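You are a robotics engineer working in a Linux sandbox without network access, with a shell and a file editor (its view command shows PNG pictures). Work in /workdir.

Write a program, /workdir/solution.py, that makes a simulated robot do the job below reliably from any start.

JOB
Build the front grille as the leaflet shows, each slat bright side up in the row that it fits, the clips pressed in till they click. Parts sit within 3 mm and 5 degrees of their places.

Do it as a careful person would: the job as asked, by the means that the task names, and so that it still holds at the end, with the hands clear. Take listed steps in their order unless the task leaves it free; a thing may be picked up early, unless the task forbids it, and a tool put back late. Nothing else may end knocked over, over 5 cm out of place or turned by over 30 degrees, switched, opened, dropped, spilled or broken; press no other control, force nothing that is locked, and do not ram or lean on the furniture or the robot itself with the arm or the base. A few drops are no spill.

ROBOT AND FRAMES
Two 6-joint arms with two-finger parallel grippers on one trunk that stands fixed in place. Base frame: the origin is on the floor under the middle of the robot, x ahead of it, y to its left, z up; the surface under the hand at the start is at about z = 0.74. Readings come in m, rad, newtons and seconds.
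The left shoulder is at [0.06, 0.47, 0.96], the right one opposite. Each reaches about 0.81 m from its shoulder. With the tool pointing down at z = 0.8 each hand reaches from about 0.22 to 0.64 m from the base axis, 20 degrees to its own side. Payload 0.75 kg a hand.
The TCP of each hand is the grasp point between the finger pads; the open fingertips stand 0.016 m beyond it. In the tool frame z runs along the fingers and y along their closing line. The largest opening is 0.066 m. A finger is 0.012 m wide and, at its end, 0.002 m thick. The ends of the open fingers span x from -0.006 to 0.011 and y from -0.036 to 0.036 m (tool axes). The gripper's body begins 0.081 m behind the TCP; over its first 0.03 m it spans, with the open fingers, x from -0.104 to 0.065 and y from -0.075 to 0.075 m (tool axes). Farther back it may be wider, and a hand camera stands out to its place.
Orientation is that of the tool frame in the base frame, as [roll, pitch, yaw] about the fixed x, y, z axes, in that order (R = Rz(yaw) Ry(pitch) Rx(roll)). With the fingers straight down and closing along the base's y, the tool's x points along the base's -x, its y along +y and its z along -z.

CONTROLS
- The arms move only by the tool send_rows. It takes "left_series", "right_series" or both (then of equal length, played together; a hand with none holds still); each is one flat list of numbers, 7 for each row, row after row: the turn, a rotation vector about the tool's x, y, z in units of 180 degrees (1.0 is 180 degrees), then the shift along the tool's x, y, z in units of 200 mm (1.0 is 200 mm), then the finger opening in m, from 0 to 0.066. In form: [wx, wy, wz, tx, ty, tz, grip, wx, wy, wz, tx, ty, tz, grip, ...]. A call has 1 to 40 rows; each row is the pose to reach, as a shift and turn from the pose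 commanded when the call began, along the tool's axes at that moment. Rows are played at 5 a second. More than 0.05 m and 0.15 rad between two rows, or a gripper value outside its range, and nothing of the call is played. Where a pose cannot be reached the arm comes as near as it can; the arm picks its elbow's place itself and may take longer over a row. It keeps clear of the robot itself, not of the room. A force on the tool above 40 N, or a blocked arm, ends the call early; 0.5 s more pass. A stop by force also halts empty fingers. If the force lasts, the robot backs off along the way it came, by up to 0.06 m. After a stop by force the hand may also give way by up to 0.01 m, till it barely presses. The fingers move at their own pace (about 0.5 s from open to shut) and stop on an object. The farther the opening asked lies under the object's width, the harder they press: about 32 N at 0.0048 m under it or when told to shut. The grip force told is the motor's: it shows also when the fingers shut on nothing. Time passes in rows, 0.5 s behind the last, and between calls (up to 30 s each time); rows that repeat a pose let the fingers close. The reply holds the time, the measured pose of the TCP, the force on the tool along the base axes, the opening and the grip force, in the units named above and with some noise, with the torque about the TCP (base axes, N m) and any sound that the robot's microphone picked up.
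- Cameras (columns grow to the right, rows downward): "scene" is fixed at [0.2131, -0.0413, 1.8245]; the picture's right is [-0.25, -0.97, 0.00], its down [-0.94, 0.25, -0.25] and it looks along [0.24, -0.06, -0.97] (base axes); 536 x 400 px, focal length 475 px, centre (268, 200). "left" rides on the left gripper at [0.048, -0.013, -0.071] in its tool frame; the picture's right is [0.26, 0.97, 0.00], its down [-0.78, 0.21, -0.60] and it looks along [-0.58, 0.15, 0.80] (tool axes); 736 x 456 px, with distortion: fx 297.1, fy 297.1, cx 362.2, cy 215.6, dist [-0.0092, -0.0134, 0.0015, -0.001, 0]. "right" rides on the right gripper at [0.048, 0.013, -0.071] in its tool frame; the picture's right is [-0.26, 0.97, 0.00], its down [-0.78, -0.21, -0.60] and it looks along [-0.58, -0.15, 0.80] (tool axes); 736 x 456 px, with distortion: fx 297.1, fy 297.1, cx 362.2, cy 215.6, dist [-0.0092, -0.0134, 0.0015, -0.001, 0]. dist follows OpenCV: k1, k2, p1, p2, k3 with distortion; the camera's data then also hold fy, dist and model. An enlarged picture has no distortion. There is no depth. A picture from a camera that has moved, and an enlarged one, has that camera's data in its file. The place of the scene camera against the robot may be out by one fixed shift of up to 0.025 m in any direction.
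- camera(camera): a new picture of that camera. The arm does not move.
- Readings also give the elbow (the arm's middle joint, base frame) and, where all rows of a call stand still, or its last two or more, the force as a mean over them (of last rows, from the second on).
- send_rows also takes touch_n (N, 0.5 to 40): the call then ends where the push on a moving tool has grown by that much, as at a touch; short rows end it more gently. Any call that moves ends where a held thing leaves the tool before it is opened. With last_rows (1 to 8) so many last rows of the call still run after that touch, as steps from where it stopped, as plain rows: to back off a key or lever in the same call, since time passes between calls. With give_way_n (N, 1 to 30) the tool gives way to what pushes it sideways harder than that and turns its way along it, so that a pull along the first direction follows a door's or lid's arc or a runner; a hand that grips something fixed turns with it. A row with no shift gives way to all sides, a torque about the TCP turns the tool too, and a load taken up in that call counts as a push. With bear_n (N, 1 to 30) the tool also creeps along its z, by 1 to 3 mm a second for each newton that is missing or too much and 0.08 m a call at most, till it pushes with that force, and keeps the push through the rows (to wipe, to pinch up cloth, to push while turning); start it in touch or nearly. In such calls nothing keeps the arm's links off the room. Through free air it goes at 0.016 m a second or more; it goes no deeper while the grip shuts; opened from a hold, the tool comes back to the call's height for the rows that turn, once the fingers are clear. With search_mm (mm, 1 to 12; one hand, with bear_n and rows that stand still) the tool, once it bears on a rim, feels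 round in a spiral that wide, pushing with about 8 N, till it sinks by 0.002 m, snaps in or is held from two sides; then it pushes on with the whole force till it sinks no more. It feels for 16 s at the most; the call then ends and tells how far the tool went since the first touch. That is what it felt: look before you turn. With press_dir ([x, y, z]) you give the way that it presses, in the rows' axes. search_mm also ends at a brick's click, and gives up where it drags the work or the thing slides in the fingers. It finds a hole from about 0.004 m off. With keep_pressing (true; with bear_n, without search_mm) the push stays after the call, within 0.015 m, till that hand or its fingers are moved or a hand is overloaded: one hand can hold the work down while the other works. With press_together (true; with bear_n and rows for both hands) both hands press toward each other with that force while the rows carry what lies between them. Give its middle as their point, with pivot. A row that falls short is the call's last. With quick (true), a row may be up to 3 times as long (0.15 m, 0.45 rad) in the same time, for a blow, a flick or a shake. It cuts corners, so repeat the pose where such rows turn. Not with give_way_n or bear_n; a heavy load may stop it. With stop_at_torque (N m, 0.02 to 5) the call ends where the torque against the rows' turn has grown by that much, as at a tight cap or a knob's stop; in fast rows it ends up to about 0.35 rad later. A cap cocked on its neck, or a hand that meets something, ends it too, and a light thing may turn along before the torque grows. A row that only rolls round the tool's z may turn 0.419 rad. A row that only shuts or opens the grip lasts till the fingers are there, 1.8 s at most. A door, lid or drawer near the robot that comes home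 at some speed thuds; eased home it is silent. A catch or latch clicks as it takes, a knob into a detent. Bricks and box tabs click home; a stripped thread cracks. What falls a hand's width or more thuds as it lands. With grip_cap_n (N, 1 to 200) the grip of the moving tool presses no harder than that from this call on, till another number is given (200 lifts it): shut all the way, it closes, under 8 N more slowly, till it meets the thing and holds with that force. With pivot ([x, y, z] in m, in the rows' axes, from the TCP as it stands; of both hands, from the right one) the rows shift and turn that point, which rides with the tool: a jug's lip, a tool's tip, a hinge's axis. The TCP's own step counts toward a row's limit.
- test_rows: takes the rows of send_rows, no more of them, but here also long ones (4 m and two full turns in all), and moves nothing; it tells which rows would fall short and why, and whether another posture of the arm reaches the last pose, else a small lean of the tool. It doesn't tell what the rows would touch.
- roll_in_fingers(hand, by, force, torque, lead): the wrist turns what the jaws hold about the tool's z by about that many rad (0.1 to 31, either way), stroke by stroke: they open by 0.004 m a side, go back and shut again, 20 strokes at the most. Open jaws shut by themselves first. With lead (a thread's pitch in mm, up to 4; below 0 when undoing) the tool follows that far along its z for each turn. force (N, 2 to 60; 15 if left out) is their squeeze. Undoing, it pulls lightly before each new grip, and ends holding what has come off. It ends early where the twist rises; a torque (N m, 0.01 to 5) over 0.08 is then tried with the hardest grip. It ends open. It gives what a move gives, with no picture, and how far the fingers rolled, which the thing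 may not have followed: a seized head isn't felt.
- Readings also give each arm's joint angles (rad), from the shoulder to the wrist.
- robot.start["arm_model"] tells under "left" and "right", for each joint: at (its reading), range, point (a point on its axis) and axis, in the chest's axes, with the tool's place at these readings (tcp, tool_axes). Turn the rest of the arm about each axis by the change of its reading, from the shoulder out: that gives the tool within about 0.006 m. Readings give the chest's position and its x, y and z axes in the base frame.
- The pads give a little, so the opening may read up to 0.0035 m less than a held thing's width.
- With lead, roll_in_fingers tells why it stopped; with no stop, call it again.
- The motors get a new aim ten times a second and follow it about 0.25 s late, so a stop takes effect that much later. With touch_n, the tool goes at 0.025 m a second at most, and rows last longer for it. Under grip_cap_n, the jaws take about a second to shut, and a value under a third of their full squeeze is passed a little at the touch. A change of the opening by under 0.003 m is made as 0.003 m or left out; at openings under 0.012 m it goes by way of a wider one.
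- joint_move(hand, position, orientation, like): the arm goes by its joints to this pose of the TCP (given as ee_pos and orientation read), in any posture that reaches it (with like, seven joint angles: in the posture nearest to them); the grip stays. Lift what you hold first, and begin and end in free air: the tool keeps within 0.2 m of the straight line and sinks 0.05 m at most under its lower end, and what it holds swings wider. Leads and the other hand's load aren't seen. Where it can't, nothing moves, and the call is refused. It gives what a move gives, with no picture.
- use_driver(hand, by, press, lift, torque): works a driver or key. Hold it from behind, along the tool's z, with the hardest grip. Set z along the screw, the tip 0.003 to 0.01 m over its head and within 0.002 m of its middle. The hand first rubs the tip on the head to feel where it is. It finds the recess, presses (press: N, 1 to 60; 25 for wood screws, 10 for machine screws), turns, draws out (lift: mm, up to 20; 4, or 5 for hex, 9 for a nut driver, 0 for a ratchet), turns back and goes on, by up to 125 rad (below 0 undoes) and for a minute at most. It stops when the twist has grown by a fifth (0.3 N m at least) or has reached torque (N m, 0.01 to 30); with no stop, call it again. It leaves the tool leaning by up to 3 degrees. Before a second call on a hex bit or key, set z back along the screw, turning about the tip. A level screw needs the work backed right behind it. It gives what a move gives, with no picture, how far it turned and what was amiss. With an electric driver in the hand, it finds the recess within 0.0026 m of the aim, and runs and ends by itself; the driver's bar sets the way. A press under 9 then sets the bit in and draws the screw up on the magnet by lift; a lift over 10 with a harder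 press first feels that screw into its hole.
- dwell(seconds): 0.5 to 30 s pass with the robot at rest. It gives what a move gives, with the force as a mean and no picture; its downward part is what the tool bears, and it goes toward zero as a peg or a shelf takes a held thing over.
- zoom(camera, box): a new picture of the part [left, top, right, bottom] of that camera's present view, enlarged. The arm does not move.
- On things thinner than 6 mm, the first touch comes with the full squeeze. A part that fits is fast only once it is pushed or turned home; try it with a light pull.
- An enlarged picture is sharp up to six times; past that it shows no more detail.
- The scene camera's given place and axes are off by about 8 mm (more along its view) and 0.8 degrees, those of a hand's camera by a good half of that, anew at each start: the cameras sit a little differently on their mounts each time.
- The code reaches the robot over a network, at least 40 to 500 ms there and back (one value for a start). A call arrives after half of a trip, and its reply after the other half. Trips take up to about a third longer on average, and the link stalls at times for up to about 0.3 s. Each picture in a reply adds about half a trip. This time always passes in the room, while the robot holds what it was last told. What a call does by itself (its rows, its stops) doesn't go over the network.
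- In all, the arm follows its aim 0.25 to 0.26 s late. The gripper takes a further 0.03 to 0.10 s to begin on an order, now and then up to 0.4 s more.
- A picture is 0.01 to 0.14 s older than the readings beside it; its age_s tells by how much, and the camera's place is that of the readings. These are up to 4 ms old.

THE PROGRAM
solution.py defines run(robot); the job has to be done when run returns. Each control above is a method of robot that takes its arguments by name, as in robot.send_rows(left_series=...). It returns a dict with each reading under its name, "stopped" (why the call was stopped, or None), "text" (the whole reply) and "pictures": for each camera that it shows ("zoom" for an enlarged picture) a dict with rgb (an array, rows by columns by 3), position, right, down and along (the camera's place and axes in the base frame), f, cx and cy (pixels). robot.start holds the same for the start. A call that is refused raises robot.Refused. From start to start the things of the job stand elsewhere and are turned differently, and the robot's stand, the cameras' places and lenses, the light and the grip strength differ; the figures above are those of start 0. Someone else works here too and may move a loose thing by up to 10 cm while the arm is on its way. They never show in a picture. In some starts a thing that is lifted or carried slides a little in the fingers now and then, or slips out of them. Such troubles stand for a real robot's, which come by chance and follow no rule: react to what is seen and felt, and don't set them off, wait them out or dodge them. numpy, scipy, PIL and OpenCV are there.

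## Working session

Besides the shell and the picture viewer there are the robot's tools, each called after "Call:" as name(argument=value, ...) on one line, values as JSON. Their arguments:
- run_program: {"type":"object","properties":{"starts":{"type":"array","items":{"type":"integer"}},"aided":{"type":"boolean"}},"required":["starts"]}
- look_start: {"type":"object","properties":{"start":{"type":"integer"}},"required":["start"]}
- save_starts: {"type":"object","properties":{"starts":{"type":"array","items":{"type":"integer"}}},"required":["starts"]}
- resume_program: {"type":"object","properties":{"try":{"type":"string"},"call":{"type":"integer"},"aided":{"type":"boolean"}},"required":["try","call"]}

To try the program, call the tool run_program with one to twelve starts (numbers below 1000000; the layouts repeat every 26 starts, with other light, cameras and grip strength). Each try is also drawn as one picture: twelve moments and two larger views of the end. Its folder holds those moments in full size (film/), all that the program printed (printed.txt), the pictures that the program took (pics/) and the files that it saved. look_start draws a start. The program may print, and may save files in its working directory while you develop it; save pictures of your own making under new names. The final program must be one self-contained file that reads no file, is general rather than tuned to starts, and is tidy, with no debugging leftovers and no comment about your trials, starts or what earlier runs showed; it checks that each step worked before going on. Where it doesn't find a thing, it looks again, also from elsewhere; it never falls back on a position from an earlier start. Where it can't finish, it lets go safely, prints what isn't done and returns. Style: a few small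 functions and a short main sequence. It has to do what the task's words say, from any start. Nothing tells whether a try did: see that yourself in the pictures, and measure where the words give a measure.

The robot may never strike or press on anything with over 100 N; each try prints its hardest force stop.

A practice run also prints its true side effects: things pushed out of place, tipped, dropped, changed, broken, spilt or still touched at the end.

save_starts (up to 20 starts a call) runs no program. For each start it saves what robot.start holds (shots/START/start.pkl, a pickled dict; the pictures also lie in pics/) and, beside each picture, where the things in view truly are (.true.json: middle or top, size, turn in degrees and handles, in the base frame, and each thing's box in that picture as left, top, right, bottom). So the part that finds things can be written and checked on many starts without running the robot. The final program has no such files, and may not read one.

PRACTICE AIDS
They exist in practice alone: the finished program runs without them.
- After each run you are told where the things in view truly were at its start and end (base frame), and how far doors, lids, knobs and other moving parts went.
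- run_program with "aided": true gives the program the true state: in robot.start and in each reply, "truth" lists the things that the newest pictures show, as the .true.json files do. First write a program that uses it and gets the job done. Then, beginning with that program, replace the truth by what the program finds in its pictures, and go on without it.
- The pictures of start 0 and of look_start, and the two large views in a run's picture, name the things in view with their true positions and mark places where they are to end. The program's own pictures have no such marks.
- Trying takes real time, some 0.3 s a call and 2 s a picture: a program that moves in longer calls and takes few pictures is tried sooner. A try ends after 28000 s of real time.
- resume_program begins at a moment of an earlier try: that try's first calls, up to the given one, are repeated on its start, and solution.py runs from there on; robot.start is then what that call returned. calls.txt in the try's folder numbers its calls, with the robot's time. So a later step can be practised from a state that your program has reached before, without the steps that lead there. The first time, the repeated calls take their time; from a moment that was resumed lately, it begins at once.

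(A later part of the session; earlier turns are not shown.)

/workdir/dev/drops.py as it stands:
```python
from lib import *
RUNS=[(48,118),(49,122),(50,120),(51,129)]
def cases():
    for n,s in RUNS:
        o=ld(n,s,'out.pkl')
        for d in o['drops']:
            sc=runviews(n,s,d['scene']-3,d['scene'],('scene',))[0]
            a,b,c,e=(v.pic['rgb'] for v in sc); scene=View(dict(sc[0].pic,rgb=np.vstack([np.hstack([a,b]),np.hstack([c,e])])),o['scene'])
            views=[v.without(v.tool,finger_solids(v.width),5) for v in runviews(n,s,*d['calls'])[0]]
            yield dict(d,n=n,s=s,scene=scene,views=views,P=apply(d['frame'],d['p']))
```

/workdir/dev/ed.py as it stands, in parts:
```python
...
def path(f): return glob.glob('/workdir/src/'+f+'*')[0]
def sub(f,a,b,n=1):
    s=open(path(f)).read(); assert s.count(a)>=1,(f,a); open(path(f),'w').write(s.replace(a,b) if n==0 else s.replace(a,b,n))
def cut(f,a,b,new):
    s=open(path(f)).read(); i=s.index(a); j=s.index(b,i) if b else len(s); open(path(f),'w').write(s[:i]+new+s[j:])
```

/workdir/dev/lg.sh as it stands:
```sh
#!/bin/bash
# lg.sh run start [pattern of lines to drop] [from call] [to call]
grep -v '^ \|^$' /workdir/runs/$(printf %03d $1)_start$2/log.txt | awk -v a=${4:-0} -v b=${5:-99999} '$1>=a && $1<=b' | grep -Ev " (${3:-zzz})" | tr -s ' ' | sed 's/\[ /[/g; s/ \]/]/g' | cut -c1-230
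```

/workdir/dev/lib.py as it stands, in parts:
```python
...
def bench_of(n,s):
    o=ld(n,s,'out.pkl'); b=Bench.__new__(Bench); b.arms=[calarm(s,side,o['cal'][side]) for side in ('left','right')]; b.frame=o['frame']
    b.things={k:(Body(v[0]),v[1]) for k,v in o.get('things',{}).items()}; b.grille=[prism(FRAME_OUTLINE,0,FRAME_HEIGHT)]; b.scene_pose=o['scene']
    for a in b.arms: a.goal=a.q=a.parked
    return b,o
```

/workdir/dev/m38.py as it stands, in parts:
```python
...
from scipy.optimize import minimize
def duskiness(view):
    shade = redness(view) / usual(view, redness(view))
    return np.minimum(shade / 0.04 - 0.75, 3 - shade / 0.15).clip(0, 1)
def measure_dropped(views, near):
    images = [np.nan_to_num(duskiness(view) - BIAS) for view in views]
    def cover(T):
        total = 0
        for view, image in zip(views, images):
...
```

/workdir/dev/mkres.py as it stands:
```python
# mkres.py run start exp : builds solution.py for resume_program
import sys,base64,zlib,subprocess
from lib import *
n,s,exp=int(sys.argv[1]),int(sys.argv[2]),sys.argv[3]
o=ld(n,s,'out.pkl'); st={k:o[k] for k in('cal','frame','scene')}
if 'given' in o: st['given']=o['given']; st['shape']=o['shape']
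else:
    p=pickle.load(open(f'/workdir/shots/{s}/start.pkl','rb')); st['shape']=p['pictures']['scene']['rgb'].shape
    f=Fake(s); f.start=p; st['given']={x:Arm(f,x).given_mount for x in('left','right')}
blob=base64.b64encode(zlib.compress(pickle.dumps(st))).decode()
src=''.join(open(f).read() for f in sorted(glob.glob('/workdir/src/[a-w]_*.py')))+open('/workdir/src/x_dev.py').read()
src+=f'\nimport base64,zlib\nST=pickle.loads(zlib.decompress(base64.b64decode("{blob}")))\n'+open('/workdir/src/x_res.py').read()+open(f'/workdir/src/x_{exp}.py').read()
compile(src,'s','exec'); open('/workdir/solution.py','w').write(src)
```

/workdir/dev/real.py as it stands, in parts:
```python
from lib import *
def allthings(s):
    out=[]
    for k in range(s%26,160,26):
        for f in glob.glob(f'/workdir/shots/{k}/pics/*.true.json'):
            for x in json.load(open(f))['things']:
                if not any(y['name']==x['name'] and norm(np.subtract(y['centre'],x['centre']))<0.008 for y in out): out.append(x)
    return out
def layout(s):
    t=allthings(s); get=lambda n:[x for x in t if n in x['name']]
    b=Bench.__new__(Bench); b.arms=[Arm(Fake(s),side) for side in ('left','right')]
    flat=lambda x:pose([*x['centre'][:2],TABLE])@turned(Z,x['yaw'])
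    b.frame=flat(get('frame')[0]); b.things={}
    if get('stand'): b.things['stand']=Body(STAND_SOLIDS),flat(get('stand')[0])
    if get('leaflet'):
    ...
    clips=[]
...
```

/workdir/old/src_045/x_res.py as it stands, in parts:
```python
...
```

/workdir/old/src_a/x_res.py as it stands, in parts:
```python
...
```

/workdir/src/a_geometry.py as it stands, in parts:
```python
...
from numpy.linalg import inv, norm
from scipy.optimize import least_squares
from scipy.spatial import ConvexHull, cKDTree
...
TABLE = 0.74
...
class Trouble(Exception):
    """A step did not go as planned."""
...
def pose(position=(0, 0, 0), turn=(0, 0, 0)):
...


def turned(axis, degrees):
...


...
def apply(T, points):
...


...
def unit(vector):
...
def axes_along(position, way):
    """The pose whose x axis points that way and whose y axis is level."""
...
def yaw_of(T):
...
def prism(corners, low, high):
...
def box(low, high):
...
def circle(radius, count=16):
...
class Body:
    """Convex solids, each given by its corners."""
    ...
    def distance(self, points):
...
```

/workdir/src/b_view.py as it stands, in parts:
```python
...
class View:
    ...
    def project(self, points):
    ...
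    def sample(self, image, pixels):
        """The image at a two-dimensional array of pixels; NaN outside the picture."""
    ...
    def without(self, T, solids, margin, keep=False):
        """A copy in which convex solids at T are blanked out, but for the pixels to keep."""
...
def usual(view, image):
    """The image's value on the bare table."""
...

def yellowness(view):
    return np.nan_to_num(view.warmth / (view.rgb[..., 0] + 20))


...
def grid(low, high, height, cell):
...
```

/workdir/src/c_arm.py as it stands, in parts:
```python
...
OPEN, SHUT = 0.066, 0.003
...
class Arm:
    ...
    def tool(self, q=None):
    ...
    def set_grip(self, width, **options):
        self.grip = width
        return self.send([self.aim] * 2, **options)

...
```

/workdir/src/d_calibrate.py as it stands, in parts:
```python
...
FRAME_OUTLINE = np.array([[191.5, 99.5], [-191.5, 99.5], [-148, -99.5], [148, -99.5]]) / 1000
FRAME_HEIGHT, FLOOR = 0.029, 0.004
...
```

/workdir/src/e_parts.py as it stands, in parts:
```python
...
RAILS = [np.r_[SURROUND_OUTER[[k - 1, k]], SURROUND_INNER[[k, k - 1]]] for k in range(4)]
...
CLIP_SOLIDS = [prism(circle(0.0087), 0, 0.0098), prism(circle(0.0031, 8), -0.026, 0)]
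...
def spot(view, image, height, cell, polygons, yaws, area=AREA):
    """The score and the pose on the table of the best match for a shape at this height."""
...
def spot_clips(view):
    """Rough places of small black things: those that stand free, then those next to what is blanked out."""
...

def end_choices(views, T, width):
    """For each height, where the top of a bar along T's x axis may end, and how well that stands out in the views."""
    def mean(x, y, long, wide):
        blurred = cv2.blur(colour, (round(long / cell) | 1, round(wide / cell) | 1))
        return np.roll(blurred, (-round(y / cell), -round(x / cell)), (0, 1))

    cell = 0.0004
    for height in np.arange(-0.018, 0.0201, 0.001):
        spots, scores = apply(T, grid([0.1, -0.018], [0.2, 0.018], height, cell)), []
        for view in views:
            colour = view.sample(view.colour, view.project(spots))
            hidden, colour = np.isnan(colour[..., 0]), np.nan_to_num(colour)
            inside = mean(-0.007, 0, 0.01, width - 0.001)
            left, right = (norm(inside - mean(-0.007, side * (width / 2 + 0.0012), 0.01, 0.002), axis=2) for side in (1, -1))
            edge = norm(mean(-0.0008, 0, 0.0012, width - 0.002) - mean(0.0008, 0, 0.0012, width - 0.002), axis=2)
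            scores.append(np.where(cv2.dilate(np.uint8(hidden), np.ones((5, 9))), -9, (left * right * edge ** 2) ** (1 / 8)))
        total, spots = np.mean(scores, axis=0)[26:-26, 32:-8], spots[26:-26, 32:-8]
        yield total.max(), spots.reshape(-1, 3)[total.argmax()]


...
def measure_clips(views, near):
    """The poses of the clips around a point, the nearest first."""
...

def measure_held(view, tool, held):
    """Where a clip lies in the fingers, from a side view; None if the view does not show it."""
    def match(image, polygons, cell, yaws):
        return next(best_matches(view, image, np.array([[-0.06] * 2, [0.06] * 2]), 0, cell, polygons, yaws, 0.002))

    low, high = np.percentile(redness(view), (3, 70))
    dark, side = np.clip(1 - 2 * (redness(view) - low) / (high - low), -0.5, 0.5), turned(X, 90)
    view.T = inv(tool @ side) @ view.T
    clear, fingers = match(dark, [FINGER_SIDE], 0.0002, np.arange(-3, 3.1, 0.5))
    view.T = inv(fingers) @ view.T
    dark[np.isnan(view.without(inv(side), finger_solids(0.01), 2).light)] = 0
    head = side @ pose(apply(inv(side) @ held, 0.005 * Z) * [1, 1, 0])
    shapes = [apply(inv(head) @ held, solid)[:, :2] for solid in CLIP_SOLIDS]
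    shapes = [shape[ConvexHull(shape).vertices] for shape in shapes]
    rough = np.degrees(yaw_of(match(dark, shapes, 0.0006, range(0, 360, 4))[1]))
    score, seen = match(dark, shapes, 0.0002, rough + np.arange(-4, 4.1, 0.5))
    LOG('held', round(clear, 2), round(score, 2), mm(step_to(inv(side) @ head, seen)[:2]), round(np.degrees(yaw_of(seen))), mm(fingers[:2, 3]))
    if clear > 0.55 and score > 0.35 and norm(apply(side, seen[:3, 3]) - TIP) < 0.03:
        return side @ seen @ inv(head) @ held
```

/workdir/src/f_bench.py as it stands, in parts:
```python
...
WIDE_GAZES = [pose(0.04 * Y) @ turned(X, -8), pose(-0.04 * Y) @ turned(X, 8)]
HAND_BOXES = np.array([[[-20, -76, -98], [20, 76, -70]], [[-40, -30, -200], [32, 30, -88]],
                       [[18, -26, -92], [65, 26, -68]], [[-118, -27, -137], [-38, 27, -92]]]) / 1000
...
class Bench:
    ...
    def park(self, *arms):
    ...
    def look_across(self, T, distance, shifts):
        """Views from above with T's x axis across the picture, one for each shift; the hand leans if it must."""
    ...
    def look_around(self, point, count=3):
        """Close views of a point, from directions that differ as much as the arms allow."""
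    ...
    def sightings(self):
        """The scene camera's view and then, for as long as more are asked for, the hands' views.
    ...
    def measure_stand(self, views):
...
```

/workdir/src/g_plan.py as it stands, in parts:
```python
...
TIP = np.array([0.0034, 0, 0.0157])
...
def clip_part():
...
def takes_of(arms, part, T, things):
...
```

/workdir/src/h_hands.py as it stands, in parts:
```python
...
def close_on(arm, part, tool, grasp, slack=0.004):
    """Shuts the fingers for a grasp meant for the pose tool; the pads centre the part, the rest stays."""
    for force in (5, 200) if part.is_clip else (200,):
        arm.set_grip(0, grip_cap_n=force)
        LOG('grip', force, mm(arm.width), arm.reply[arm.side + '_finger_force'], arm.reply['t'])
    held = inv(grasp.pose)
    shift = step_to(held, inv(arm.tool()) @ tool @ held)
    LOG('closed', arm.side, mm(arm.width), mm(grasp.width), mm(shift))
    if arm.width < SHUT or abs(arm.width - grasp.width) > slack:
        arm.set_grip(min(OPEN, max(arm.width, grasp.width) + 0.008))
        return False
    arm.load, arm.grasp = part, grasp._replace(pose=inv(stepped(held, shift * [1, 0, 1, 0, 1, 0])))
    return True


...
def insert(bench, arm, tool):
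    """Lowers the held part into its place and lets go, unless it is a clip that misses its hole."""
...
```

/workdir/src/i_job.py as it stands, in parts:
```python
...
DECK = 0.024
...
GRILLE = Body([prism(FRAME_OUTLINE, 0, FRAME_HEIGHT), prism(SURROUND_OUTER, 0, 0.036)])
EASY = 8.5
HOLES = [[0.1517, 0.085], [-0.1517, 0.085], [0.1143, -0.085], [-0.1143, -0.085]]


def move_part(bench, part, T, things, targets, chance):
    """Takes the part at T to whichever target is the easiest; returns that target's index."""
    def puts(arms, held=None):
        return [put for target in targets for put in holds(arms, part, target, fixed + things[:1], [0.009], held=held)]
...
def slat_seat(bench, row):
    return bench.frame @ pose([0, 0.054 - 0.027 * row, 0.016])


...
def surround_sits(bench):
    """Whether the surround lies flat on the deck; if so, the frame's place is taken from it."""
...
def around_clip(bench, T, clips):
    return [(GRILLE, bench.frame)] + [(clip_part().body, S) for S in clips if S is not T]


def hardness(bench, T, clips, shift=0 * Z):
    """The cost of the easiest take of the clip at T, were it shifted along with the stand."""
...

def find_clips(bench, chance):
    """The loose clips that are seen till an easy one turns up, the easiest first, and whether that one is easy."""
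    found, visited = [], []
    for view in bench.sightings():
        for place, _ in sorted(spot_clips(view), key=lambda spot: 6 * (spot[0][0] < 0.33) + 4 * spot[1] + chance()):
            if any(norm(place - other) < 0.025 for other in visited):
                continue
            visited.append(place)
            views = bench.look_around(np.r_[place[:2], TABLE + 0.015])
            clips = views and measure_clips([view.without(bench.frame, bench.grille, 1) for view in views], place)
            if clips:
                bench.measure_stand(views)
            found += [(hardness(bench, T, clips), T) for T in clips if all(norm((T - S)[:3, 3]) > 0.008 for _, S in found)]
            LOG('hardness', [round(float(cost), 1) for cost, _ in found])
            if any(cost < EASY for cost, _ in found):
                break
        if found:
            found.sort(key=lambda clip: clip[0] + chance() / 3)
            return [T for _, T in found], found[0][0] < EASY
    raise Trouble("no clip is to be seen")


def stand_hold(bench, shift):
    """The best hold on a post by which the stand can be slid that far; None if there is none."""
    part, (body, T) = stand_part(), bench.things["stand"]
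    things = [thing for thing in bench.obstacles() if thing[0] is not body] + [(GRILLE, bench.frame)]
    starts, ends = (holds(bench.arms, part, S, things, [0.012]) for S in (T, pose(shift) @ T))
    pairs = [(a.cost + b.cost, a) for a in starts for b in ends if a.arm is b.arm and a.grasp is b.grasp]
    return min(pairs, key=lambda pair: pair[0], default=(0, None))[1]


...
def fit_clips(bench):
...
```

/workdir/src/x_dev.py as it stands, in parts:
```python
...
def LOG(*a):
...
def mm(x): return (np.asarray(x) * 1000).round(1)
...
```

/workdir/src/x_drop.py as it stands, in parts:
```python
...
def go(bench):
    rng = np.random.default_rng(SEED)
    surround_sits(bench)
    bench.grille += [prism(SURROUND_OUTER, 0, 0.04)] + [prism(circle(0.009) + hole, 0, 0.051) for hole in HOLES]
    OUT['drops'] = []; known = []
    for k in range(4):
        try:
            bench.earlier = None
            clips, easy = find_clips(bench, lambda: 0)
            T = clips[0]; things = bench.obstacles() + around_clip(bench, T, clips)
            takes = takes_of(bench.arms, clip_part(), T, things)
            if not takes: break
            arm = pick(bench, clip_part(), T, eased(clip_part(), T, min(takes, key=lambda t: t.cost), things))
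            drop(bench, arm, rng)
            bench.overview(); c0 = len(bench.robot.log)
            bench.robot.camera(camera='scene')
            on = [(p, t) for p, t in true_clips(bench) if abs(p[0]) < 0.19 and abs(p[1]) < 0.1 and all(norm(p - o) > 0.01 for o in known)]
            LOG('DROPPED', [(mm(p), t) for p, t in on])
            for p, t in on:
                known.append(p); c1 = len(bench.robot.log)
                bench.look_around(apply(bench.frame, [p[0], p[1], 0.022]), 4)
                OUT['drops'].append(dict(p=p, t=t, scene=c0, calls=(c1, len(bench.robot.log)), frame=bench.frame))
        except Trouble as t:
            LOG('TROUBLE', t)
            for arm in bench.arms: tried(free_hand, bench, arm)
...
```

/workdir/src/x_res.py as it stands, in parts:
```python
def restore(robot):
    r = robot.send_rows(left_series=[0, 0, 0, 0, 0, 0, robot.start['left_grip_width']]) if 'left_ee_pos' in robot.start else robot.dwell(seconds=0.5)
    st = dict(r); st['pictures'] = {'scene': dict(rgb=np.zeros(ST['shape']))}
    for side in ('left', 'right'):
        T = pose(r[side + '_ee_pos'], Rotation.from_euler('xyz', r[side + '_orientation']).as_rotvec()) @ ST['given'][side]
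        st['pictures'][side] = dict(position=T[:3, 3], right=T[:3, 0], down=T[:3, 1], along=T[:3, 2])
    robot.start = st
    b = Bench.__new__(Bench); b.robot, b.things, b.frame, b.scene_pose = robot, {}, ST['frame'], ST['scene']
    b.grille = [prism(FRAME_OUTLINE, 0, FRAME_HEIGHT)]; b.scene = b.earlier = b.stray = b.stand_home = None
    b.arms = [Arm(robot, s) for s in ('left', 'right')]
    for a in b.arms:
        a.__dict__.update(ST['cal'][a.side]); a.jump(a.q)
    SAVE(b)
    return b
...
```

View /workdir/tmp/m.png

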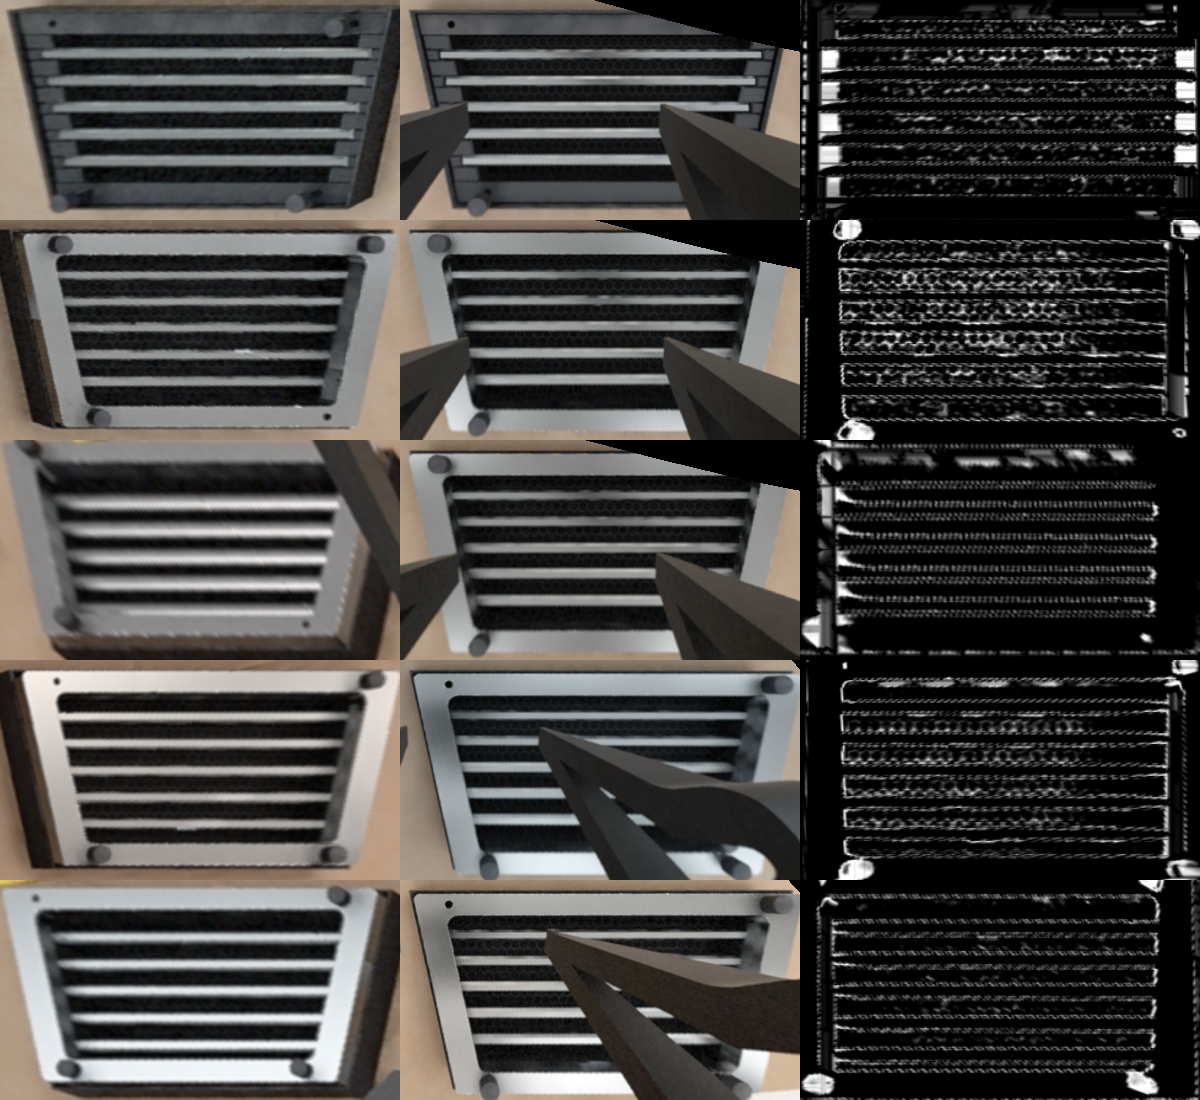

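```bash
cd /workdir && python3 - <<'E'
import sys; sys.path.insert(0,'dev')
from ed import *
sub('a','from scipy.optimize import least_squares','from scipy.optimize import least_squares, minimize')
sub('b','''def yellowness(view):''','''def duskiness(view):
    """One on a clip's shade, which is lighter than the honeycomb and darker than the slats."""
    shade = view.rgb[..., 0] / usual(view, view.rgb[..., 0])
    return np.minimum(shade / 0.04 - 0.75, 3 - shade / 0.15).clip(0, 1)


def yellowness(view):''')
sub('e','''def end_choices(''','''def spot_fallen_clip(view, frame):
    """The score and place of the best clip-coloured blot on the grille, long stripes aside."""
    spots = grid([-0.163, -0.093], [0.163, 0.093], 0.028, 0.001)
    spots[..., 0] *= 1 + 1.5 * spots[..., 1]
    top = np.nan_to_num(view.sample(duskiness(view), view.project(apply(frame, spots))))
    top -= np.maximum(*(cv2.morphologyEx(top, cv2.MORPH_OPEN, np.ones(line)) for line in ((1, 45), (45, 1))))
    scores = cv2.blur(top, (13, 13))
    return scores.max(), apply(frame, spots.reshape(-1, 3)[scores.argmax()])


def end_choices(''')
sub('e','''def measure_held(''','''def measure_fallen_clip(views, near):
    """The pose, at any tilt, of a clip on the grille near a point; None if the views show none."""
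    def cover(T):
        total = 0
        for view, image in zip(views, images):
            mask = np.zeros(image.shape, np.uint8)
            for solid in CLIP_SOLIDS:
                cv2.fillConvexPoly(mask, cv2.convexHull(np.int32(16 * view.project(apply(T, solid)))), 1, shift=4)
            total += image[mask > 0].sum() * (norm(view.T[:3, 3] - near) / view.f) ** 2
        return total / len(views) / 0.0003

    def at(step):
        return rough @ pose(0.003 * step[:3], [*0.2 * step[3:], 0])

    images = [np.nan_to_num(duskiness(view) - 0.6) for view in views]
    spots = np.vstack([grid(near[:2] - 0.025, near[:2] + 0.025, TABLE + z, 0.0015) for z in np.arange(0.01, 0.052, 0.0015)])
    shades = [view.sample(cv2.blur(image, (25, 25)), view.project(spots)) for view, image in zip(views, images)]
    head = pose(spots.reshape(-1, 3)[np.nan_to_num(shades).sum(axis=0).argmax()])
    rough = max((head @ turned(Z, yaw) @ turned(Y, tilt) @ pose(-0.005 * Z)
                 for tilt in range(10, 180, 15) for yaw in range(0, 360, 10)), key=cover)
    T = at(minimize(lambda step: -cover(at(step)), np.zeros(5), method="Nelder-Mead",
                    options={"initial_simplex": np.eye(6, 5), "xatol": 0.03, "fatol": 0.002}).x)
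    LOG('fallen', round(cover(T), 2), mm(T[:3, 3] - [0, 0, TABLE]), T[:3, 2].round(2))
    if cover(T) > 0.3:
        return axes_along(T[:3, 3], -T[:3, 2]) @ turned(Y, -90)


def measure_held(''')
sub('i','''EASY = 8.5
HOLES = [[0.1517, 0.085], [-0.1517, 0.085], [0.1143, -0.085], [-0.1143, -0.085]]
''','''EASY = 8.5
HOLES = [[0.1517, 0.085], [-0.1517, 0.085], [0.1143, -0.085], [-0.1143, -0.085]]
HEADS = [prism(circle(0.009) + hole, DECK, 0.051) for hole in HOLES]
ROWS = 0.054 - 0.027 * np.arange(5)
OPEN_GRILLE = Body([prism(FRAME_OUTLINE, 0, FLOOR)] + [prism(rail, 0, 0.036) for rail in RAILS]
                   + [box([-0.14, y - 0.005, 0], [0.14, y + 0.005, DECK - 0.002]) for y in ROWS])
''')
sub('i','pose([0, 0.054 - 0.027 * row, 0.016])','pose([0, ROWS[row], 0.016])')
sub('i',' + [prism(circle(0.009) + hole, 0, 0.051) for hole in HOLES]',' + HEADS')
sub('i','''    return [(GRILLE, bench.frame)] + [(clip_part().body, S) for S in clips if S is not T]
''','''    fallen = GRILLE.distance(apply(inv(bench.frame), [T[:3, 3] * [1, 1, 0] + TABLE * Z])) < 0.001
    return [(OPEN_GRILLE if fallen else GRILLE, bench.frame)] + [(clip_part().body, S) for S in clips if S is not T]
''')
cut('i','def find_clips(','def stand_hold(','''def clips_on_table(bench, view, visited, chance):
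    """The clips at the view's dark spots, each with its hardness, till an easy one turns up."""
    found = []
    for place, doubt in sorted(spot_clips(view), key=lambda spot: 6 * (spot[0][0] < 0.33) + 4 * spot[1] + chance()):
        if any(norm(place - other) < 0.025 for other in visited):
            continue
        visited.append(place)
        views = bench.look_around(np.r_[place[:2], TABLE + 0.015])
        clips = views and measure_clips([view.without(bench.frame, bench.grille, 1) for view in views], place)
        if clips:
            bench.measure_stand(views)
        found += [(hardness(bench, T, clips), T) for T in clips if all(norm((T - S)[:3, 3]) > 0.008 for _, S in found)]
        LOG('hardness', [round(float(cost), 1) for cost, _ in found])
        if any(cost < EASY for cost, _ in found):
            break
    return found


def clips_on_grille(bench, chance):
    """A clip that has fallen on the grille, if one is seen; it counts as an easy one."""
    def masked(views):
        return [view.without(bench.frame, HEADS, 3) for view in views]

    spots = [spot_fallen_clip(view, bench.frame) for view in masked([bench.scene] + bench.look_across(bench.frame, 0.27, WIDE_GAZES))]
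    LOG('blots', *['%.2f %s' % (s, mm(apply(inv(bench.frame), p)[:2])) for s, p in spots])
    for score, place in sorted(spots, key=lambda spot: chance() / 50 - spot[0]):
        views = masked(bench.look_around(place, 4)) if score > 0.5 else []
        T = measure_fallen_clip(views, place) if views else None
        if T is not None:
            return [(0, T)]
    return []


def find_clips(bench, chance):
    """Some loose clips, the easiest first, and whether that one is easy."""
    visited = []
    for count, view in enumerate(bench.sightings()):
        found = clips_on_table(bench, view, visited, chance) or count == 0 and clips_on_grille(bench, chance)
        if found:
            found.sort(key=lambda clip: clip[0] + chance() / 3)
            return [T for _, T in found], found[0][0] < EASY
    raise Trouble("no clip is to be seen")


''')
E
cat dev/ed.py; cat > src/x_rec.py <<'E'
def go(bench):
    surround_sits(bench)
    fit_clips(bench)
    bench.park(*bench.arms)
E
cd dev && cat > m41.py <<'E'
from drops import *
for c in cases():
    b,o=bench_of(c['n'],c['s']); b.frame=c['frame']
    T=measure_fallen_clip(c['views'],c['P']); t=time.time()
    th=around_clip(b,T,[T]); takes=sorted(takes_of(b.arms,clip_part(),T,th),key=lambda t:t.cost)
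    print(c['n'],c['t']['tilt'],round(np.degrees(np.arccos(T[2,2]))),mm(apply(T,-0.008*Z)-c['P']),th[0][0] is OPEN_GRILLE,'%.1fs'%(time.time()-t),
      *['%s w%.1f c%.1f z%.0f y%s;'%(h.arm.side[0],1000*h.grasp.width,h.cost,1000*(apply(h.tool,TIP)[2]-TABLE),(h.tool[:3,1]@b.frame[:3,:3]).round(1)) for h in takes[:2]])
E
python3 m41.py 2>&1 | grep -v Warn
```

```text
import glob
def path(f): return glob.glob('/workdir/src/'+f+'*')[0]
def sub(f,a,b,n=1):
    s=open(path(f)).read(); assert s.count(a)>=1,(f,a); open(path(f),'w').write(s.replace(a,b) if n==0 else s.replace(a,b,n))
def cut(f,a,b,new):
    s=open(path(f)).read(); i=s.index(a); j=s.index(b,i) if b else len(s); open(path(f),'w').write(s[:i]+new+s[j:])
48 50 48 [-0.9  0.4 -0.3] True 9.0s l w17.0 c4.7 z24 y[-0.2  1.   0. ]; l w17.0 c5.4 z24 y[ 0.2 -1.  -0. ];
48 127 121 [-0.3  0.6  1.2] True 6.0s r w6.6 c0.3 z26 y[-1.  -0.2  0. ]; r w6.6 c0.3 z26 y[-1.  -0.2  0. ];
48 128 123 [0.  0.6 0.5] True 4.0s r w6.6 c0.1 z26 y[-1.   0.2 -0. ]; r w6.6 c0.6 z26 y[ 1.  -0.2  0. ];
48 128 128 [-0.1 -0.1  0.6] True 7.0s r w6.6 c0.0 z31 y[-0.6 -0.8  0. ]; r w6.6 c0.3 z31 y[-0.6 -0.8  0. ];
49 30 26 [ 0.9 -1.4  0.1] True 6.2s l w17.0 c0.2 z29 y[ 0.5  0.9 -0.1]; l w17.0 c0.2 z30 y[0.7 0.7 0. ];
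49 30 17 [-7.4 -4.9 -1.2] True 0.4s l w17.0 c0.5 z29 y[0.8 0.6 0.1]; l w17.0 c0.7 z29 y[0.8 0.6 0.1];
50 58 56 [-0.3 -1.3  1.2] True 10.5s r w9.8 c7.0 z27 y[-0.9 -0.2  0.3]; r w17.0 c10.6 z24 y[ 0.2 -1.  -0. ];
50 30 18 [ 4.7  0.8 -1.7] True 0.3s r w17.0 c0.1 z28 y[ 0.3 -1.   0. ]; r w17.0 c0.2 z27 y[ 0.  -1.   0.1];
50 76 74 [-0.  -0.6  0.8] True 2.9s r w6.6 c0.8 z25 y[-1.  -0.3  0. ]; r w17.0 c1.0 z30 y[-1.  -0.3  0. ];
51 130 125 [0.  0.2 0.1] True 6.3s l w6.6 c0.3 z26 y[-1. -0.  0.]; l w6.6 c0.8 z26 y[ 1.  0. -0.];
51 77 79 [0.9 0.7 0.1] True 3.5s l w6.6 c0.4 z26 y[-0.  1. -0.]; l w6.6 c0.7 z26 y[ 0. -1.  0.];
51 48 50 [-0.1  0.5  0.5] True 8.2s r w17.0 c4.3 z25 y[-0.1 -1.   0. ]; r w17.0 c4.5 z25 y[ 0.1  1.  -0. ];
```

```bash
cd /workdir && wc -l runs/0{48,49,50,51}_*/calls.txt && head -2 runs/048_start118/calls.txt && grep -n "DROPPED\|TROUBLE" runs/048_start118/log.txt | cut -c1-60; sed -n 220,228p runs/048_start118/calls.txt; sed -n 608,616p runs/048_start118/calls.txt; cd dev && python3 mkres.py 48 118 rec && echo built
```

```text
  698 runs/048_start118/calls.txt
  610 runs/049_start122/calls.txt
  713 runs/050_start120/calls.txt
  703 runs/051_start129/calls.txt
 2724 total
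1 3.5 s joint_move
2 7.0 s joint_move
16:53 DROPPED [(array([-30.6,  15.3,  18. ]), {'name': 'push
29:104 DROPPED [(array([-55.6, -31.4,  27. ]), {'name': 'pus
42:156 DROPPED [(array([113.8,  30.3,  27. ]), {'name': 'pus
56:211 DROPPED [(array([-13.7, -34.8,  32. ]), {'name': 'pus
67:307 TROUBLE no clip is to be seen
220 437.4 s send_rows
221 438.6 s send_rows
222 440.1 s send_rows
223 441.4 s send_rows
224 443.0 s send_rows
225 444.3 s send_rows
226 445.7 s send_rows
227 447.0 s send_rows
228 448.6 s send_rows
608 1227.0 s send_rows
609 1227.1 s camera
610 1235.1 s send_rows
611 1242.4 s send_rows
612 1243.5 s send_rows
613 1243.6 s camera
614 1251.0 s send_rows
615 1251.2 s zoom
616 1251.4 s zoom
built
```

Call:
resume_program(try="048_start118", call=613, aided=true)

```text
start 118: the program ran to its end; ended at 1244 s after 1 calls; force stops 0; side effects: none; picture: runs/052_start118/film.png
truly, at the start (base frame, m): grille frame middle [0.401, -0.049, 0.755], turned -85.0 degrees; shortest grille slat middle [0.461, 0.257, 0.76], turned 1.0 degrees; short grille slat middle [0.484, 0.445, 0.748], turned -19.0 degrees; medium grille slat middle [0.476, 0.215, 0.76], turned -176.0 degrees; long grille slat middle [0.46, 0.297, 0.76], turned 1.0 degrees; longest grille slat middle [0.536, 0.328, 0.76], turned 179.0 degrees; grille surround middle [0.381, -0.495, 0.747], turned 74.0 degrees; push clip middle [0.592, 0.118, 0.747], turned 68.0 degrees; push clip middle [0.583, -0.041, 0.752], turned -175.0 degrees; push clip middle [0.638, -0.118, 0.752], turned 93.0 degrees; push clip middle [0.646, -0.165, 0.766], turned -66.0 degrees; slat rest middle [0.46, 0.297, 0.746], turned 1.0 degrees; clip stand middle [0.612, -0.09, 0.757], turned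 -66.0 degrees
truly, at the end (base frame, m): grille frame middle [0.404, -0.056, 0.755], turned -84.0 degrees; shortest grille slat middle [0.35, -0.062, 0.756], turned -84.0 degrees; short grille slat middle [0.377, -0.059, 0.756], turned -84.0 degrees; medium grille slat middle [0.403, -0.056, 0.756], turned -84.0 degrees; long grille slat middle [0.43, -0.053, 0.756], turned 96.0 degrees; longest grille slat middle [0.457, -0.05, 0.756], turned 96.0 degrees; grille surround middle [0.404, -0.056, 0.772], turned -84.0 degrees; push clip middle [0.393, 0.014, 0.767], turned 145.0 degrees; push clip middle [0.419, -0.168, 0.767], turned 55.0 degrees; push clip middle [0.337, -0.038, 0.759], turned 132.0 degrees; push clip middle [0.424, -0.028, 0.767], turned -100.0 degrees; clip stand middle [0.612, -0.091, 0.757], turned -66.0 degrees; slat rest middle [0.46, 0.297, 0.746], turned 1.0 degrees; leaflet middle [0.813, 0.038, 0.873], turned -94.0 degrees
e)(**kw)
           ~~~~~~~~~~~~^^
Refused: 0.0661 is not a number from 0 to 0.066
```

```bash
cd /workdir && python3 dev/sm.py 52; dev/lg.sh 52 118 'settle|grip|travel|around|shine|things|surround|SEATED|low|miss|head' | cut -c1-200
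```

```text
118 14 
    68, in call
           ~~~~~~~~~~~~^^
Refused: 0.0661 is not a number from 0 to 0.066
0 Traceback (most recent call last):
```

```bash
cd /workdir && python3 - <<'E'
import sys; sys.path.insert(0,'dev')
from ed import *
sub('c','        self.grip = width\n','        self.grip = min(width, OPEN)\n')
sub('h','arm.set_grip(min(OPEN, max(arm.width, grasp.width) + 0.008))','arm.set_grip(max(arm.width, grasp.width) + 0.008)')
sub('x_res',"robot.start['left_grip_width']])","min(0.066, robot.start['left_grip_width'])])")
E
cd dev && python3 mkres.py 48 118 rec && echo built
```

```text
built
```

Call:
resume_program(try="048_start118", call=613, aided=true)

```text
start 118: the program ran to its end; ended at 5525 s after 1758 calls; force stops 0; side effects: none; picture: runs/053_start118/film.png
truly, at the start (base frame, m): grille frame middle [0.401, -0.049, 0.755], turned -85.0 degrees; shortest grille slat middle [0.461, 0.257, 0.76], turned 1.0 degrees; short grille slat middle [0.484, 0.445, 0.748], turned -19.0 degrees; medium grille slat middle [0.476, 0.215, 0.76], turned -176.0 degrees; long grille slat middle [0.46, 0.297, 0.76], turned 1.0 degrees; longest grille slat middle [0.536, 0.328, 0.76], turned 179.0 degrees; grille surround middle [0.381, -0.495, 0.747], turned 74.0 degrees; push clip middle [0.592, 0.118, 0.747], turned 68.0 degrees; push clip middle [0.583, -0.041, 0.752], turned -175.0 degrees; push clip middle [0.638, -0.118, 0.752], turned 93.0 degrees; push clip middle [0.646, -0.165, 0.766], turned -66.0 degrees; slat rest middle [0.46, 0.297, 0.746], turned 1.0 degrees; clip stand middle [0.612, -0.09, 0.757], turned -66.0 degrees
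truly, at the end (base frame, m): grille frame middle [0.403, -0.057, 0.755], turned -84.0 degrees; shortest grille slat middle [0.35, -0.062, 0.756], turned -84.0 degrees; short grille slat middle [0.377, -0.06, 0.756], turned -84.0 degrees; medium grille slat middle [0.403, -0.058, 0.756], turned -84.0 degrees; long grille slat middle [0.431, -0.054, 0.756], turned 96.0 degrees; longest grille slat middle [0.457, -0.052, 0.756], turned 96.0 degrees; grille surround middle [0.404, -0.057, 0.772], turned -84.0 degrees; push clip middle [0.503, -0.2, 0.771], turned 38.0 degrees; push clip middle [0.307, 0.048, 0.771], turned -10.0 degrees; push clip middle [0.454, -0.007, 0.768], turned 116.0 degrees; push clip middle [0.41, 0.013, 0.751], turned -6.0 degrees; clip stand middle [0.612, -0.091, 0.757], turned -66.0 degrees
NOT DONE clip 3 is not in place
```

```bash
cd /workdir && python3 dev/sm.py 53; dev/lg.sh 53 118 'settle|grip|travel|around|shine|things|surround|SEATED|low|miss|head' | cut -c1-200
```

```text
118 14 | c1@10 p38/1 p8/1 STOP(the held thing left the tool; th) T(the right arm was stopped: stopped in) | c1'@82 p27/1 STOP(the held thing left the tool; th) T(the fingers did not get hold of the p) | c1''@195 p11/1 p8/1 p0/0 click | c2@366 p9/1 p8/1 p0/0 click | c3@489 T(no clip is to be seen) | c3'@662 T(no clip is to be seen) | c3''@834 T(no clip is to be seen) | c3'''@988 T(no clip is to be seen) | c3''''@1151 T(no clip is to be seen) | c3'''''@1305 T(no clip is to be seen) | c3''''''@1450 T(no clip is to be seen) | c3'''''''@1604 T(no clip is to be seen)
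    NOT DONE clip 3 is not in place
10 ===== clip 1 0
27 blots 0.97 [-23.4 11.] 1.00 [-34.2 -67.] 0.99 [-65.4 -16.]
40 fallen 0.34 [333.3 -25.8 25.9] [-0.08 0.63 0.78]
40 plan 38.0 r [-0. -2. 5.] 90 c30.0 0.025; l [0. 0. -0.5] 0 c0.0 None; l [0. 0. -0.5] 0 c0.0 0.026;
52 closed right 9.5 9.8 [-1.2 -0.1 0.2 0.2 -4.9 6.5]
54 stand 0.01
57 held 0.77 0.72 [0.6 2.9] 170 [0.2 0.]
57 plan 8.0 r [1.5 4.9 5.] 90 c0.0 None; l [0. 0. -0.5] 0 c0.0 None; l [0. 0. -0.5] 0 c0.0 0.026;
58 STOP send_rows stopped in row 8 (right hand): the held thing left the tool; the commanded pose is now the measured one
58 TROUBLE the right arm was stopped: stopped in row 8 (right hand): the held thing left the tool; the commanded pose is now the measured one
82 ===== clip 1 1
103 hardness []
112 hardness []
121 hardness []
130 hardness []
137 blots 1.00 [-59.2 14.] 1.00 [-57.3 16.] 1.00 [-57. 12.]
151 fallen 0.46 [403.3 13.4 24.6] [0.94 -0.34 -0.04]
151 plan 26.8 l [-0. -2. 5.] 90 c18.8 0.022; r [0. 0. -0.5] 0 c0.0 None; r [0. 0. -0.5] 0 c0.0 0.026;
168 STOP send_rows stopped in row 2 (left hand): the held thing left the tool; the commanded pose is now the measured one
168 closed left 0.0 9.8 [-2. -0.6 -0.8 0. 3.4 -1.4]
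170 TROUBLE the fingers did not get hold of the part
195 ===== clip 1 2
216 hardness []
225 hardness []
234 hardness []
243 clip 0.6 0.36 [296.4 -53.6 6.1] [0.07 -0.98 0.17]
243 hardness []
253 hardness []
263 hardness []
270 blots 0.95 [-68.5 -14.] 0.90 [-56.2 15.] 0.98 [-68.4 -15.]
283 fallen 0.44 [381.8 20.6 25.1] [-0.79 -0.5 -0.35]
283 plan 11.1 l [-4.1 0. -11.2] 113 c3.1 0.019; r [0. 0. -0.5] 0 c0.0 None; r [0. 0. -0.5] 0 c0.0 0.026;
299 closed left 5.9 6.6 [0.3 -0.7 -1.4 5.8 -6.1 -4.3]
301 stand 0.0
304 held 0.77 0.6 [-2. 3.] 7 [0. -0.8]
304 plan 8.0 l [-3.9 -0. -9.8] 120 c0.0 None; r [0. 0. -0.5] 0 c0.0 None; r [0. 0. -0.5] 0 c0.0 0.026;
315 closed right 16.4 17.0 [0.5 0.5 -1.3 1.6 -3.6 6.1]
321 held 0.74 0.56 [0.1 1.3] 0 [0.6 0.]
321 plan 0.0 r [0.6 -0. -0.5] 0 c0.0 None; r [0.6 -0. -0.5] 0 c0.0 0.026;
365 press 18.0 [0.7 0.2 -1.9] [-5.1, -3.5, 20.9] [-0.3 0.] [0. 0. -1.] 1
366 ===== clip 2 0
383 blots 0.94 [114.4 14.] 0.93 [-56.2 14.] 0.95 [-55.8 10.]
397 fallen 0.12 [406.5 13.2 17.4] [0.04 -0.9 0.43]
409 fallen 0.34 [423.4 -162.8 22.3] [0.81 0.05 -0.59]
409 plan 9.0 r [3.8 0. -10.6] 122 c1.0 0.019; l [0. 0. -0.5] 0 c0.0 None; l [0. 0. -0.5] 0 c0.0 0.026;
420 closed right 6.5 6.6 [-0.3 -0. -1.4 -0.6 -2.9 0.]
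422 stand 0.0
425 held 0.77 0.61 [0.2 1.] -2 [0.4 -0.2]
425 plan 8.0 r [4.5 -0. -10.4] 123 c0.0 None; l [0. 0. -0.5] 0 c0.0 None; l [0. 0. -0.5] 0 c0.0 0.026;
436 closed left 16.6 17.0 [-0.7 0.2 -1.4 0.9 2. 4.6]
442 held 0.75 0.59 [0.5 2.2] 0 [0.2 -0.4]
442 plan 0.0 l [-0.2 -0. 0.3] 0 c0.0 None; l [-0.2 -0. 0.3] 0 c0.0 0.026;
488 press 18.0 [0.6 -0.4 -1.6] [-6.7, 11.2, 25.5] [0. 0.] [0. -0. -1.] 1
489 ===== clip 3 0
507 blots 0.94 [-59. 12.] 0.94 [-57.3 15.] 0.95 [-55.7 9.]
521 fallen 0.12 [406.9 11.9 16.8] [0.03 -0.94 0.34]
535 fallen 0.11 [407.1 12. 15.1] [0.05 -0.95 0.3]
549 fallen 0.12 [407.4 12.3 16.9] [0.04 -0.91 0.42]
573 hardness []
582 hardness []
591 hardness []
600 hardness []
620 hardness []
629 hardness []
645 TROUBLE no clip is to be seen
662 ===== clip 3 1
679 blots 0.92 [-59. 12.] 0.92 [-57.3 15.] 0.93 [-55.8 10.]
693 fallen 0.11 [406.9 12.7 15.9] [0.01 -0.92 0.38]
707 fallen 0.13 [407.7 11.6 17.1] [0.07 -0.91 0.4]
721 fallen 0.09 [407.7 12.8 16.2] [0.07 -0.92 0.39]
745 hardness []
754 hardness []
763 hardness []
783 hardness []
792 hardness []
801 hardness []
817 TROUBLE no clip is to be seen
834 ===== clip 3 2
851 blots 0.93 [-59. 11.] 0.91 [-56.2 15.] 0.96 [-55.8 10.]
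865 fallen 0.11 [407. 12.3 16.7] [0.03 -0.92 0.39]
879 fallen 0.11 [406.7 11.9 16.3] [0.02 -0.93 0.36]
893 fallen 0.1 [406.6 12. 16.1] [0.01 -0.96 0.29]
917 clip 0.6 0.31 [431.5 141.4 15.2] [-0.96 -0.15 0.24]
917 hardness []
926 hardness []
946 hardness []
955 hardness []
971 TROUBLE no clip is to be seen
988 ===== clip 3 3
1005 blots 0.93 [-59. 12.] 0.93 [-56.2 15.] 0.93 [-56.8 9.]
1019 fallen 0.11 [406.8 12.9 17.5] [0.02 -0.88 0.47]
1033 fallen 0.1 [407. 12.6 17.3] [0.05 -0.91 0.42]
1047 fallen 0.12 [406.8 11.8 16.5] [0.03 -0.94 0.33]
1071 clip 0.61 0.38 [435.9 139.1 9.9] [-0.93 -0.36 0.06]
1071 hardness []
1080 hardness []
1100 hardness []
1109 hardness []
1118 hardness []
1134 TROUBLE no clip is to be seen
1151 ===== clip 3 4
1168 blots 0.92 [-59. 11.] 0.88 [-56.2 15.] 0.94 [-55.7 9.]
1182 fallen 0.09 [406.6 12.5 16.8] [0.02 -0.9 0.43]
1196 fallen 0.1 [406.8 12.7 16.4] [0.04 -0.92 0.4]
1210 fallen 0.1 [406.9 12.5 16.1] [0.03 -0.92 0.39]
1234 hardness []
1243 hardness []
1263 hardness []
1272 hardness []
1288 TROUBLE no clip is to be seen
1305 ===== clip 3 5
1322 blots 0.91 [-59. 12.] 0.88 [-57.3 15.] 0.95 [-55.8 10.]
1336 fallen 0.1 [407.1 12.1 15.6] [0.05 -0.95 0.31]
1350 fallen 0.12 [407.9 12.7 16.7] [0.1 -0.9 0.42]
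1364 fallen 0.12 [406.9 12.8 17.5] [0.02 -0.91 0.41]
1388 hardness []
1408 hardness []
1417 hardness []
1433 TROUBLE no clip is to be seen
1450 ===== clip 3 6
1467 blots 0.91 [-59. 12.] 0.92 [-57.3 15.] 0.92 [-56.8 10.]
1481 fallen 0.1 [406.9 12.3 17.5] [0.03 -0.88 0.48]
1495 fallen 0.1 [407.6 12.4 14.4] [0.07 -0.95 0.3]
1509 fallen 0.13 [406.9 12.5 16.8] [0.03 -0.91 0.42]
1533 hardness []
1542 hardness []
1559 clip 0.6 0.56 [412.9 132.6 12.8] [0.05 -0.28 -0.96]
1559 hardness []
1571 hardness []
1587 TROUBLE no clip is to be seen
1604 ===== clip 3 7
1621 blots 0.92 [-59. 12.] 0.93 [-56.2 15.] 0.91 [-56.8 10.]
1635 fallen 0.12 [406.7 12.9 16.8] [0.02 -0.93 0.38]
1649 fallen 0.09 [407.7 12.9 17.] [0.09 -0.91 0.41]
1663 fallen 0.11 [407.6 12.4 14.4] [0.07 -0.94 0.33]
1687 hardness []
1696 hardness []
1716 hardness []
1725 hardness []
1741 TROUBLE no clip is to be seen
```

```bash
cd /workdir && python3 - <<'E'
import sys; sys.path.insert(0,'dev')
from ed import *
cut('i','def clips_on_grille(','def find_clips(','''def clips_on_grille(bench):
    """A clip that has fallen on the grille, if one is seen; it counts as an easy one."""
    def masked(views, T=bench.frame, solids=HEADS):
        return [view.without(T, solids, 3) for view in views]

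    wide = masked([bench.scene] + bench.look_across(bench.frame, 0.27, WIDE_GAZES))
    for _ in range(3):
        score, place = max((spot_fallen_clip(view, bench.frame) for view in wide), key=lambda spot: spot[0])
        LOG('blot', round(score, 2), mm(apply(inv(bench.frame), place)[:2]))
        near = pose(place, yaw_of(bench.frame) * Z)
        close = masked(bench.look_across(near, 0.19, GAP_GAZES)) if score > 0.5 else []
        T = measure_fallen_clip(close, place) if close else None
        if T is not None:
            return [(0, T)]
        wide = masked(wide, near, [box([-0.015] * 3, [0.015] * 3)])
    return []


''')
sub('i','clips_on_grille(bench, chance)','clips_on_grille(bench)')
sub('f','HAND_BOXES =','GAP_GAZES = [turned(Y, tilt) for tilt in (-25, 0, 25)]\nHAND_BOXES =')
sub('e','if cover(T) > 0.3:','if cover(T) > 0.25:')
E
cd dev && python3 - <<'E'
from lib import *
b,o=bench_of(53,118)
b.look_from=lambda arm,q:(arm.side,q)
import real
for s in range(0,26,2):
    B=real.layout(s); B=B[0] if isinstance(B,tuple) else B
    out=[]
    for x,y in ((0,0),(0.12,0.06),(-0.12,0.06),(0.1,-0.06),(-0.1,-0.06)):
        B.look_from=lambda arm,q:np.degrees(np.arcsin(unit((arm.tool(q)@arm.mount)[:3,3]-P)@B.frame[:3,1]))
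        P=apply(B.frame,[x,y,0.028]); r=B.look_across(pose(P,yaw_of(B.frame)*Z),0.19,GAP_GAZES)
        out.append('%.0f'%r[1] if r else 'X')
    print(s,out,end='; ')
E
```

```text
0 ['-0', '7', '-0', '6', '-0']; 2 ['-0', '-3', '-16', '0', '-10']; 4 ['0', '-4', '-16', '0', '-9']; 6 ['0', '-4', '-15', '0', '-12']; 8 ['-0', '-4', '-17', '-0', '-9']; 10 ['-9', '-10', '0', '-8', '0']; 12 ['-0', '-6', '-16', '0', '-9']; 14 ['-3', '-7', '-15', '-0', '-6']; 16 ['-0', '0', '-17', '0', '-2']; 18 ['-12', '-15', '-0', '-7', '0']; 20 ['0', '-3', '-15', '0', '-12']; 22 ['-12', '-7', '0', '-6', '-2']; 24 ['-0', '-7', '-16', '0', '-8']; 
```

```bash
cd /workdir && echo "TRIES = 4" >> src/x_rec.py && cd dev && python3 mkres.py 50 120 rec && echo built
```

```text
built
```

Call:
resume_program(try="050_start120", call=713, aided=true)

```text
start 120: the program ran to its end; ended at 2343 s after 503 calls; force stops 0; side effects: none; picture: runs/054_start120/film.png
truly, at the start (base frame, m): grille frame middle [0.448, -0.169, 0.755], turned -92.0 degrees; shortest grille slat middle [0.437, 0.116, 0.76], turned -2.0 degrees; short grille slat middle [0.481, 0.297, 0.748], turned 7.0 degrees; medium grille slat middle [0.436, 0.076, 0.76], turned -2.0 degrees; long grille slat middle [0.439, 0.156, 0.76], turned -2.0 degrees; longest grille slat middle [0.44, 0.196, 0.76], turned -2.0 degrees; grille surround middle [0.498, -0.497, 0.747], turned 178.0 degrees; push clip middle [0.609, -0.032, 0.747], turned -141.0 degrees; push clip middle [0.633, -0.188, 0.752], turned -177.0 degrees; push clip middle [0.616, -0.265, 0.766], turned -103.0 degrees; push clip middle [0.604, -0.319, 0.766], turned -103.0 degrees; slat rest middle [0.439, 0.156, 0.746], turned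 -2.0 degrees; clip stand middle [0.623, -0.238, 0.757], turned -103.0 degrees
truly, at the end (base frame, m): grille frame middle [0.447, -0.171, 0.755], turned -92.0 degrees; shortest grille slat middle [0.392, -0.169, 0.756], turned 88.0 degrees; short grille slat middle [0.419, -0.17, 0.756], turned 88.0 degrees; medium grille slat middle [0.447, -0.17, 0.756], turned -92.0 degrees; long grille slat middle [0.474, -0.172, 0.756], turned -92.0 degrees; longest grille slat middle [0.501, -0.173, 0.756], turned 88.0 degrees; grille surround middle [0.447, -0.17, 0.772], turned -92.0 degrees; push clip middle [0.359, -0.283, 0.771], turned 5.0 degrees; push clip middle [0.365, -0.054, 0.771], turned -60.0 degrees; push clip middle [0.536, -0.021, 0.771], turned 38.0 degrees
```

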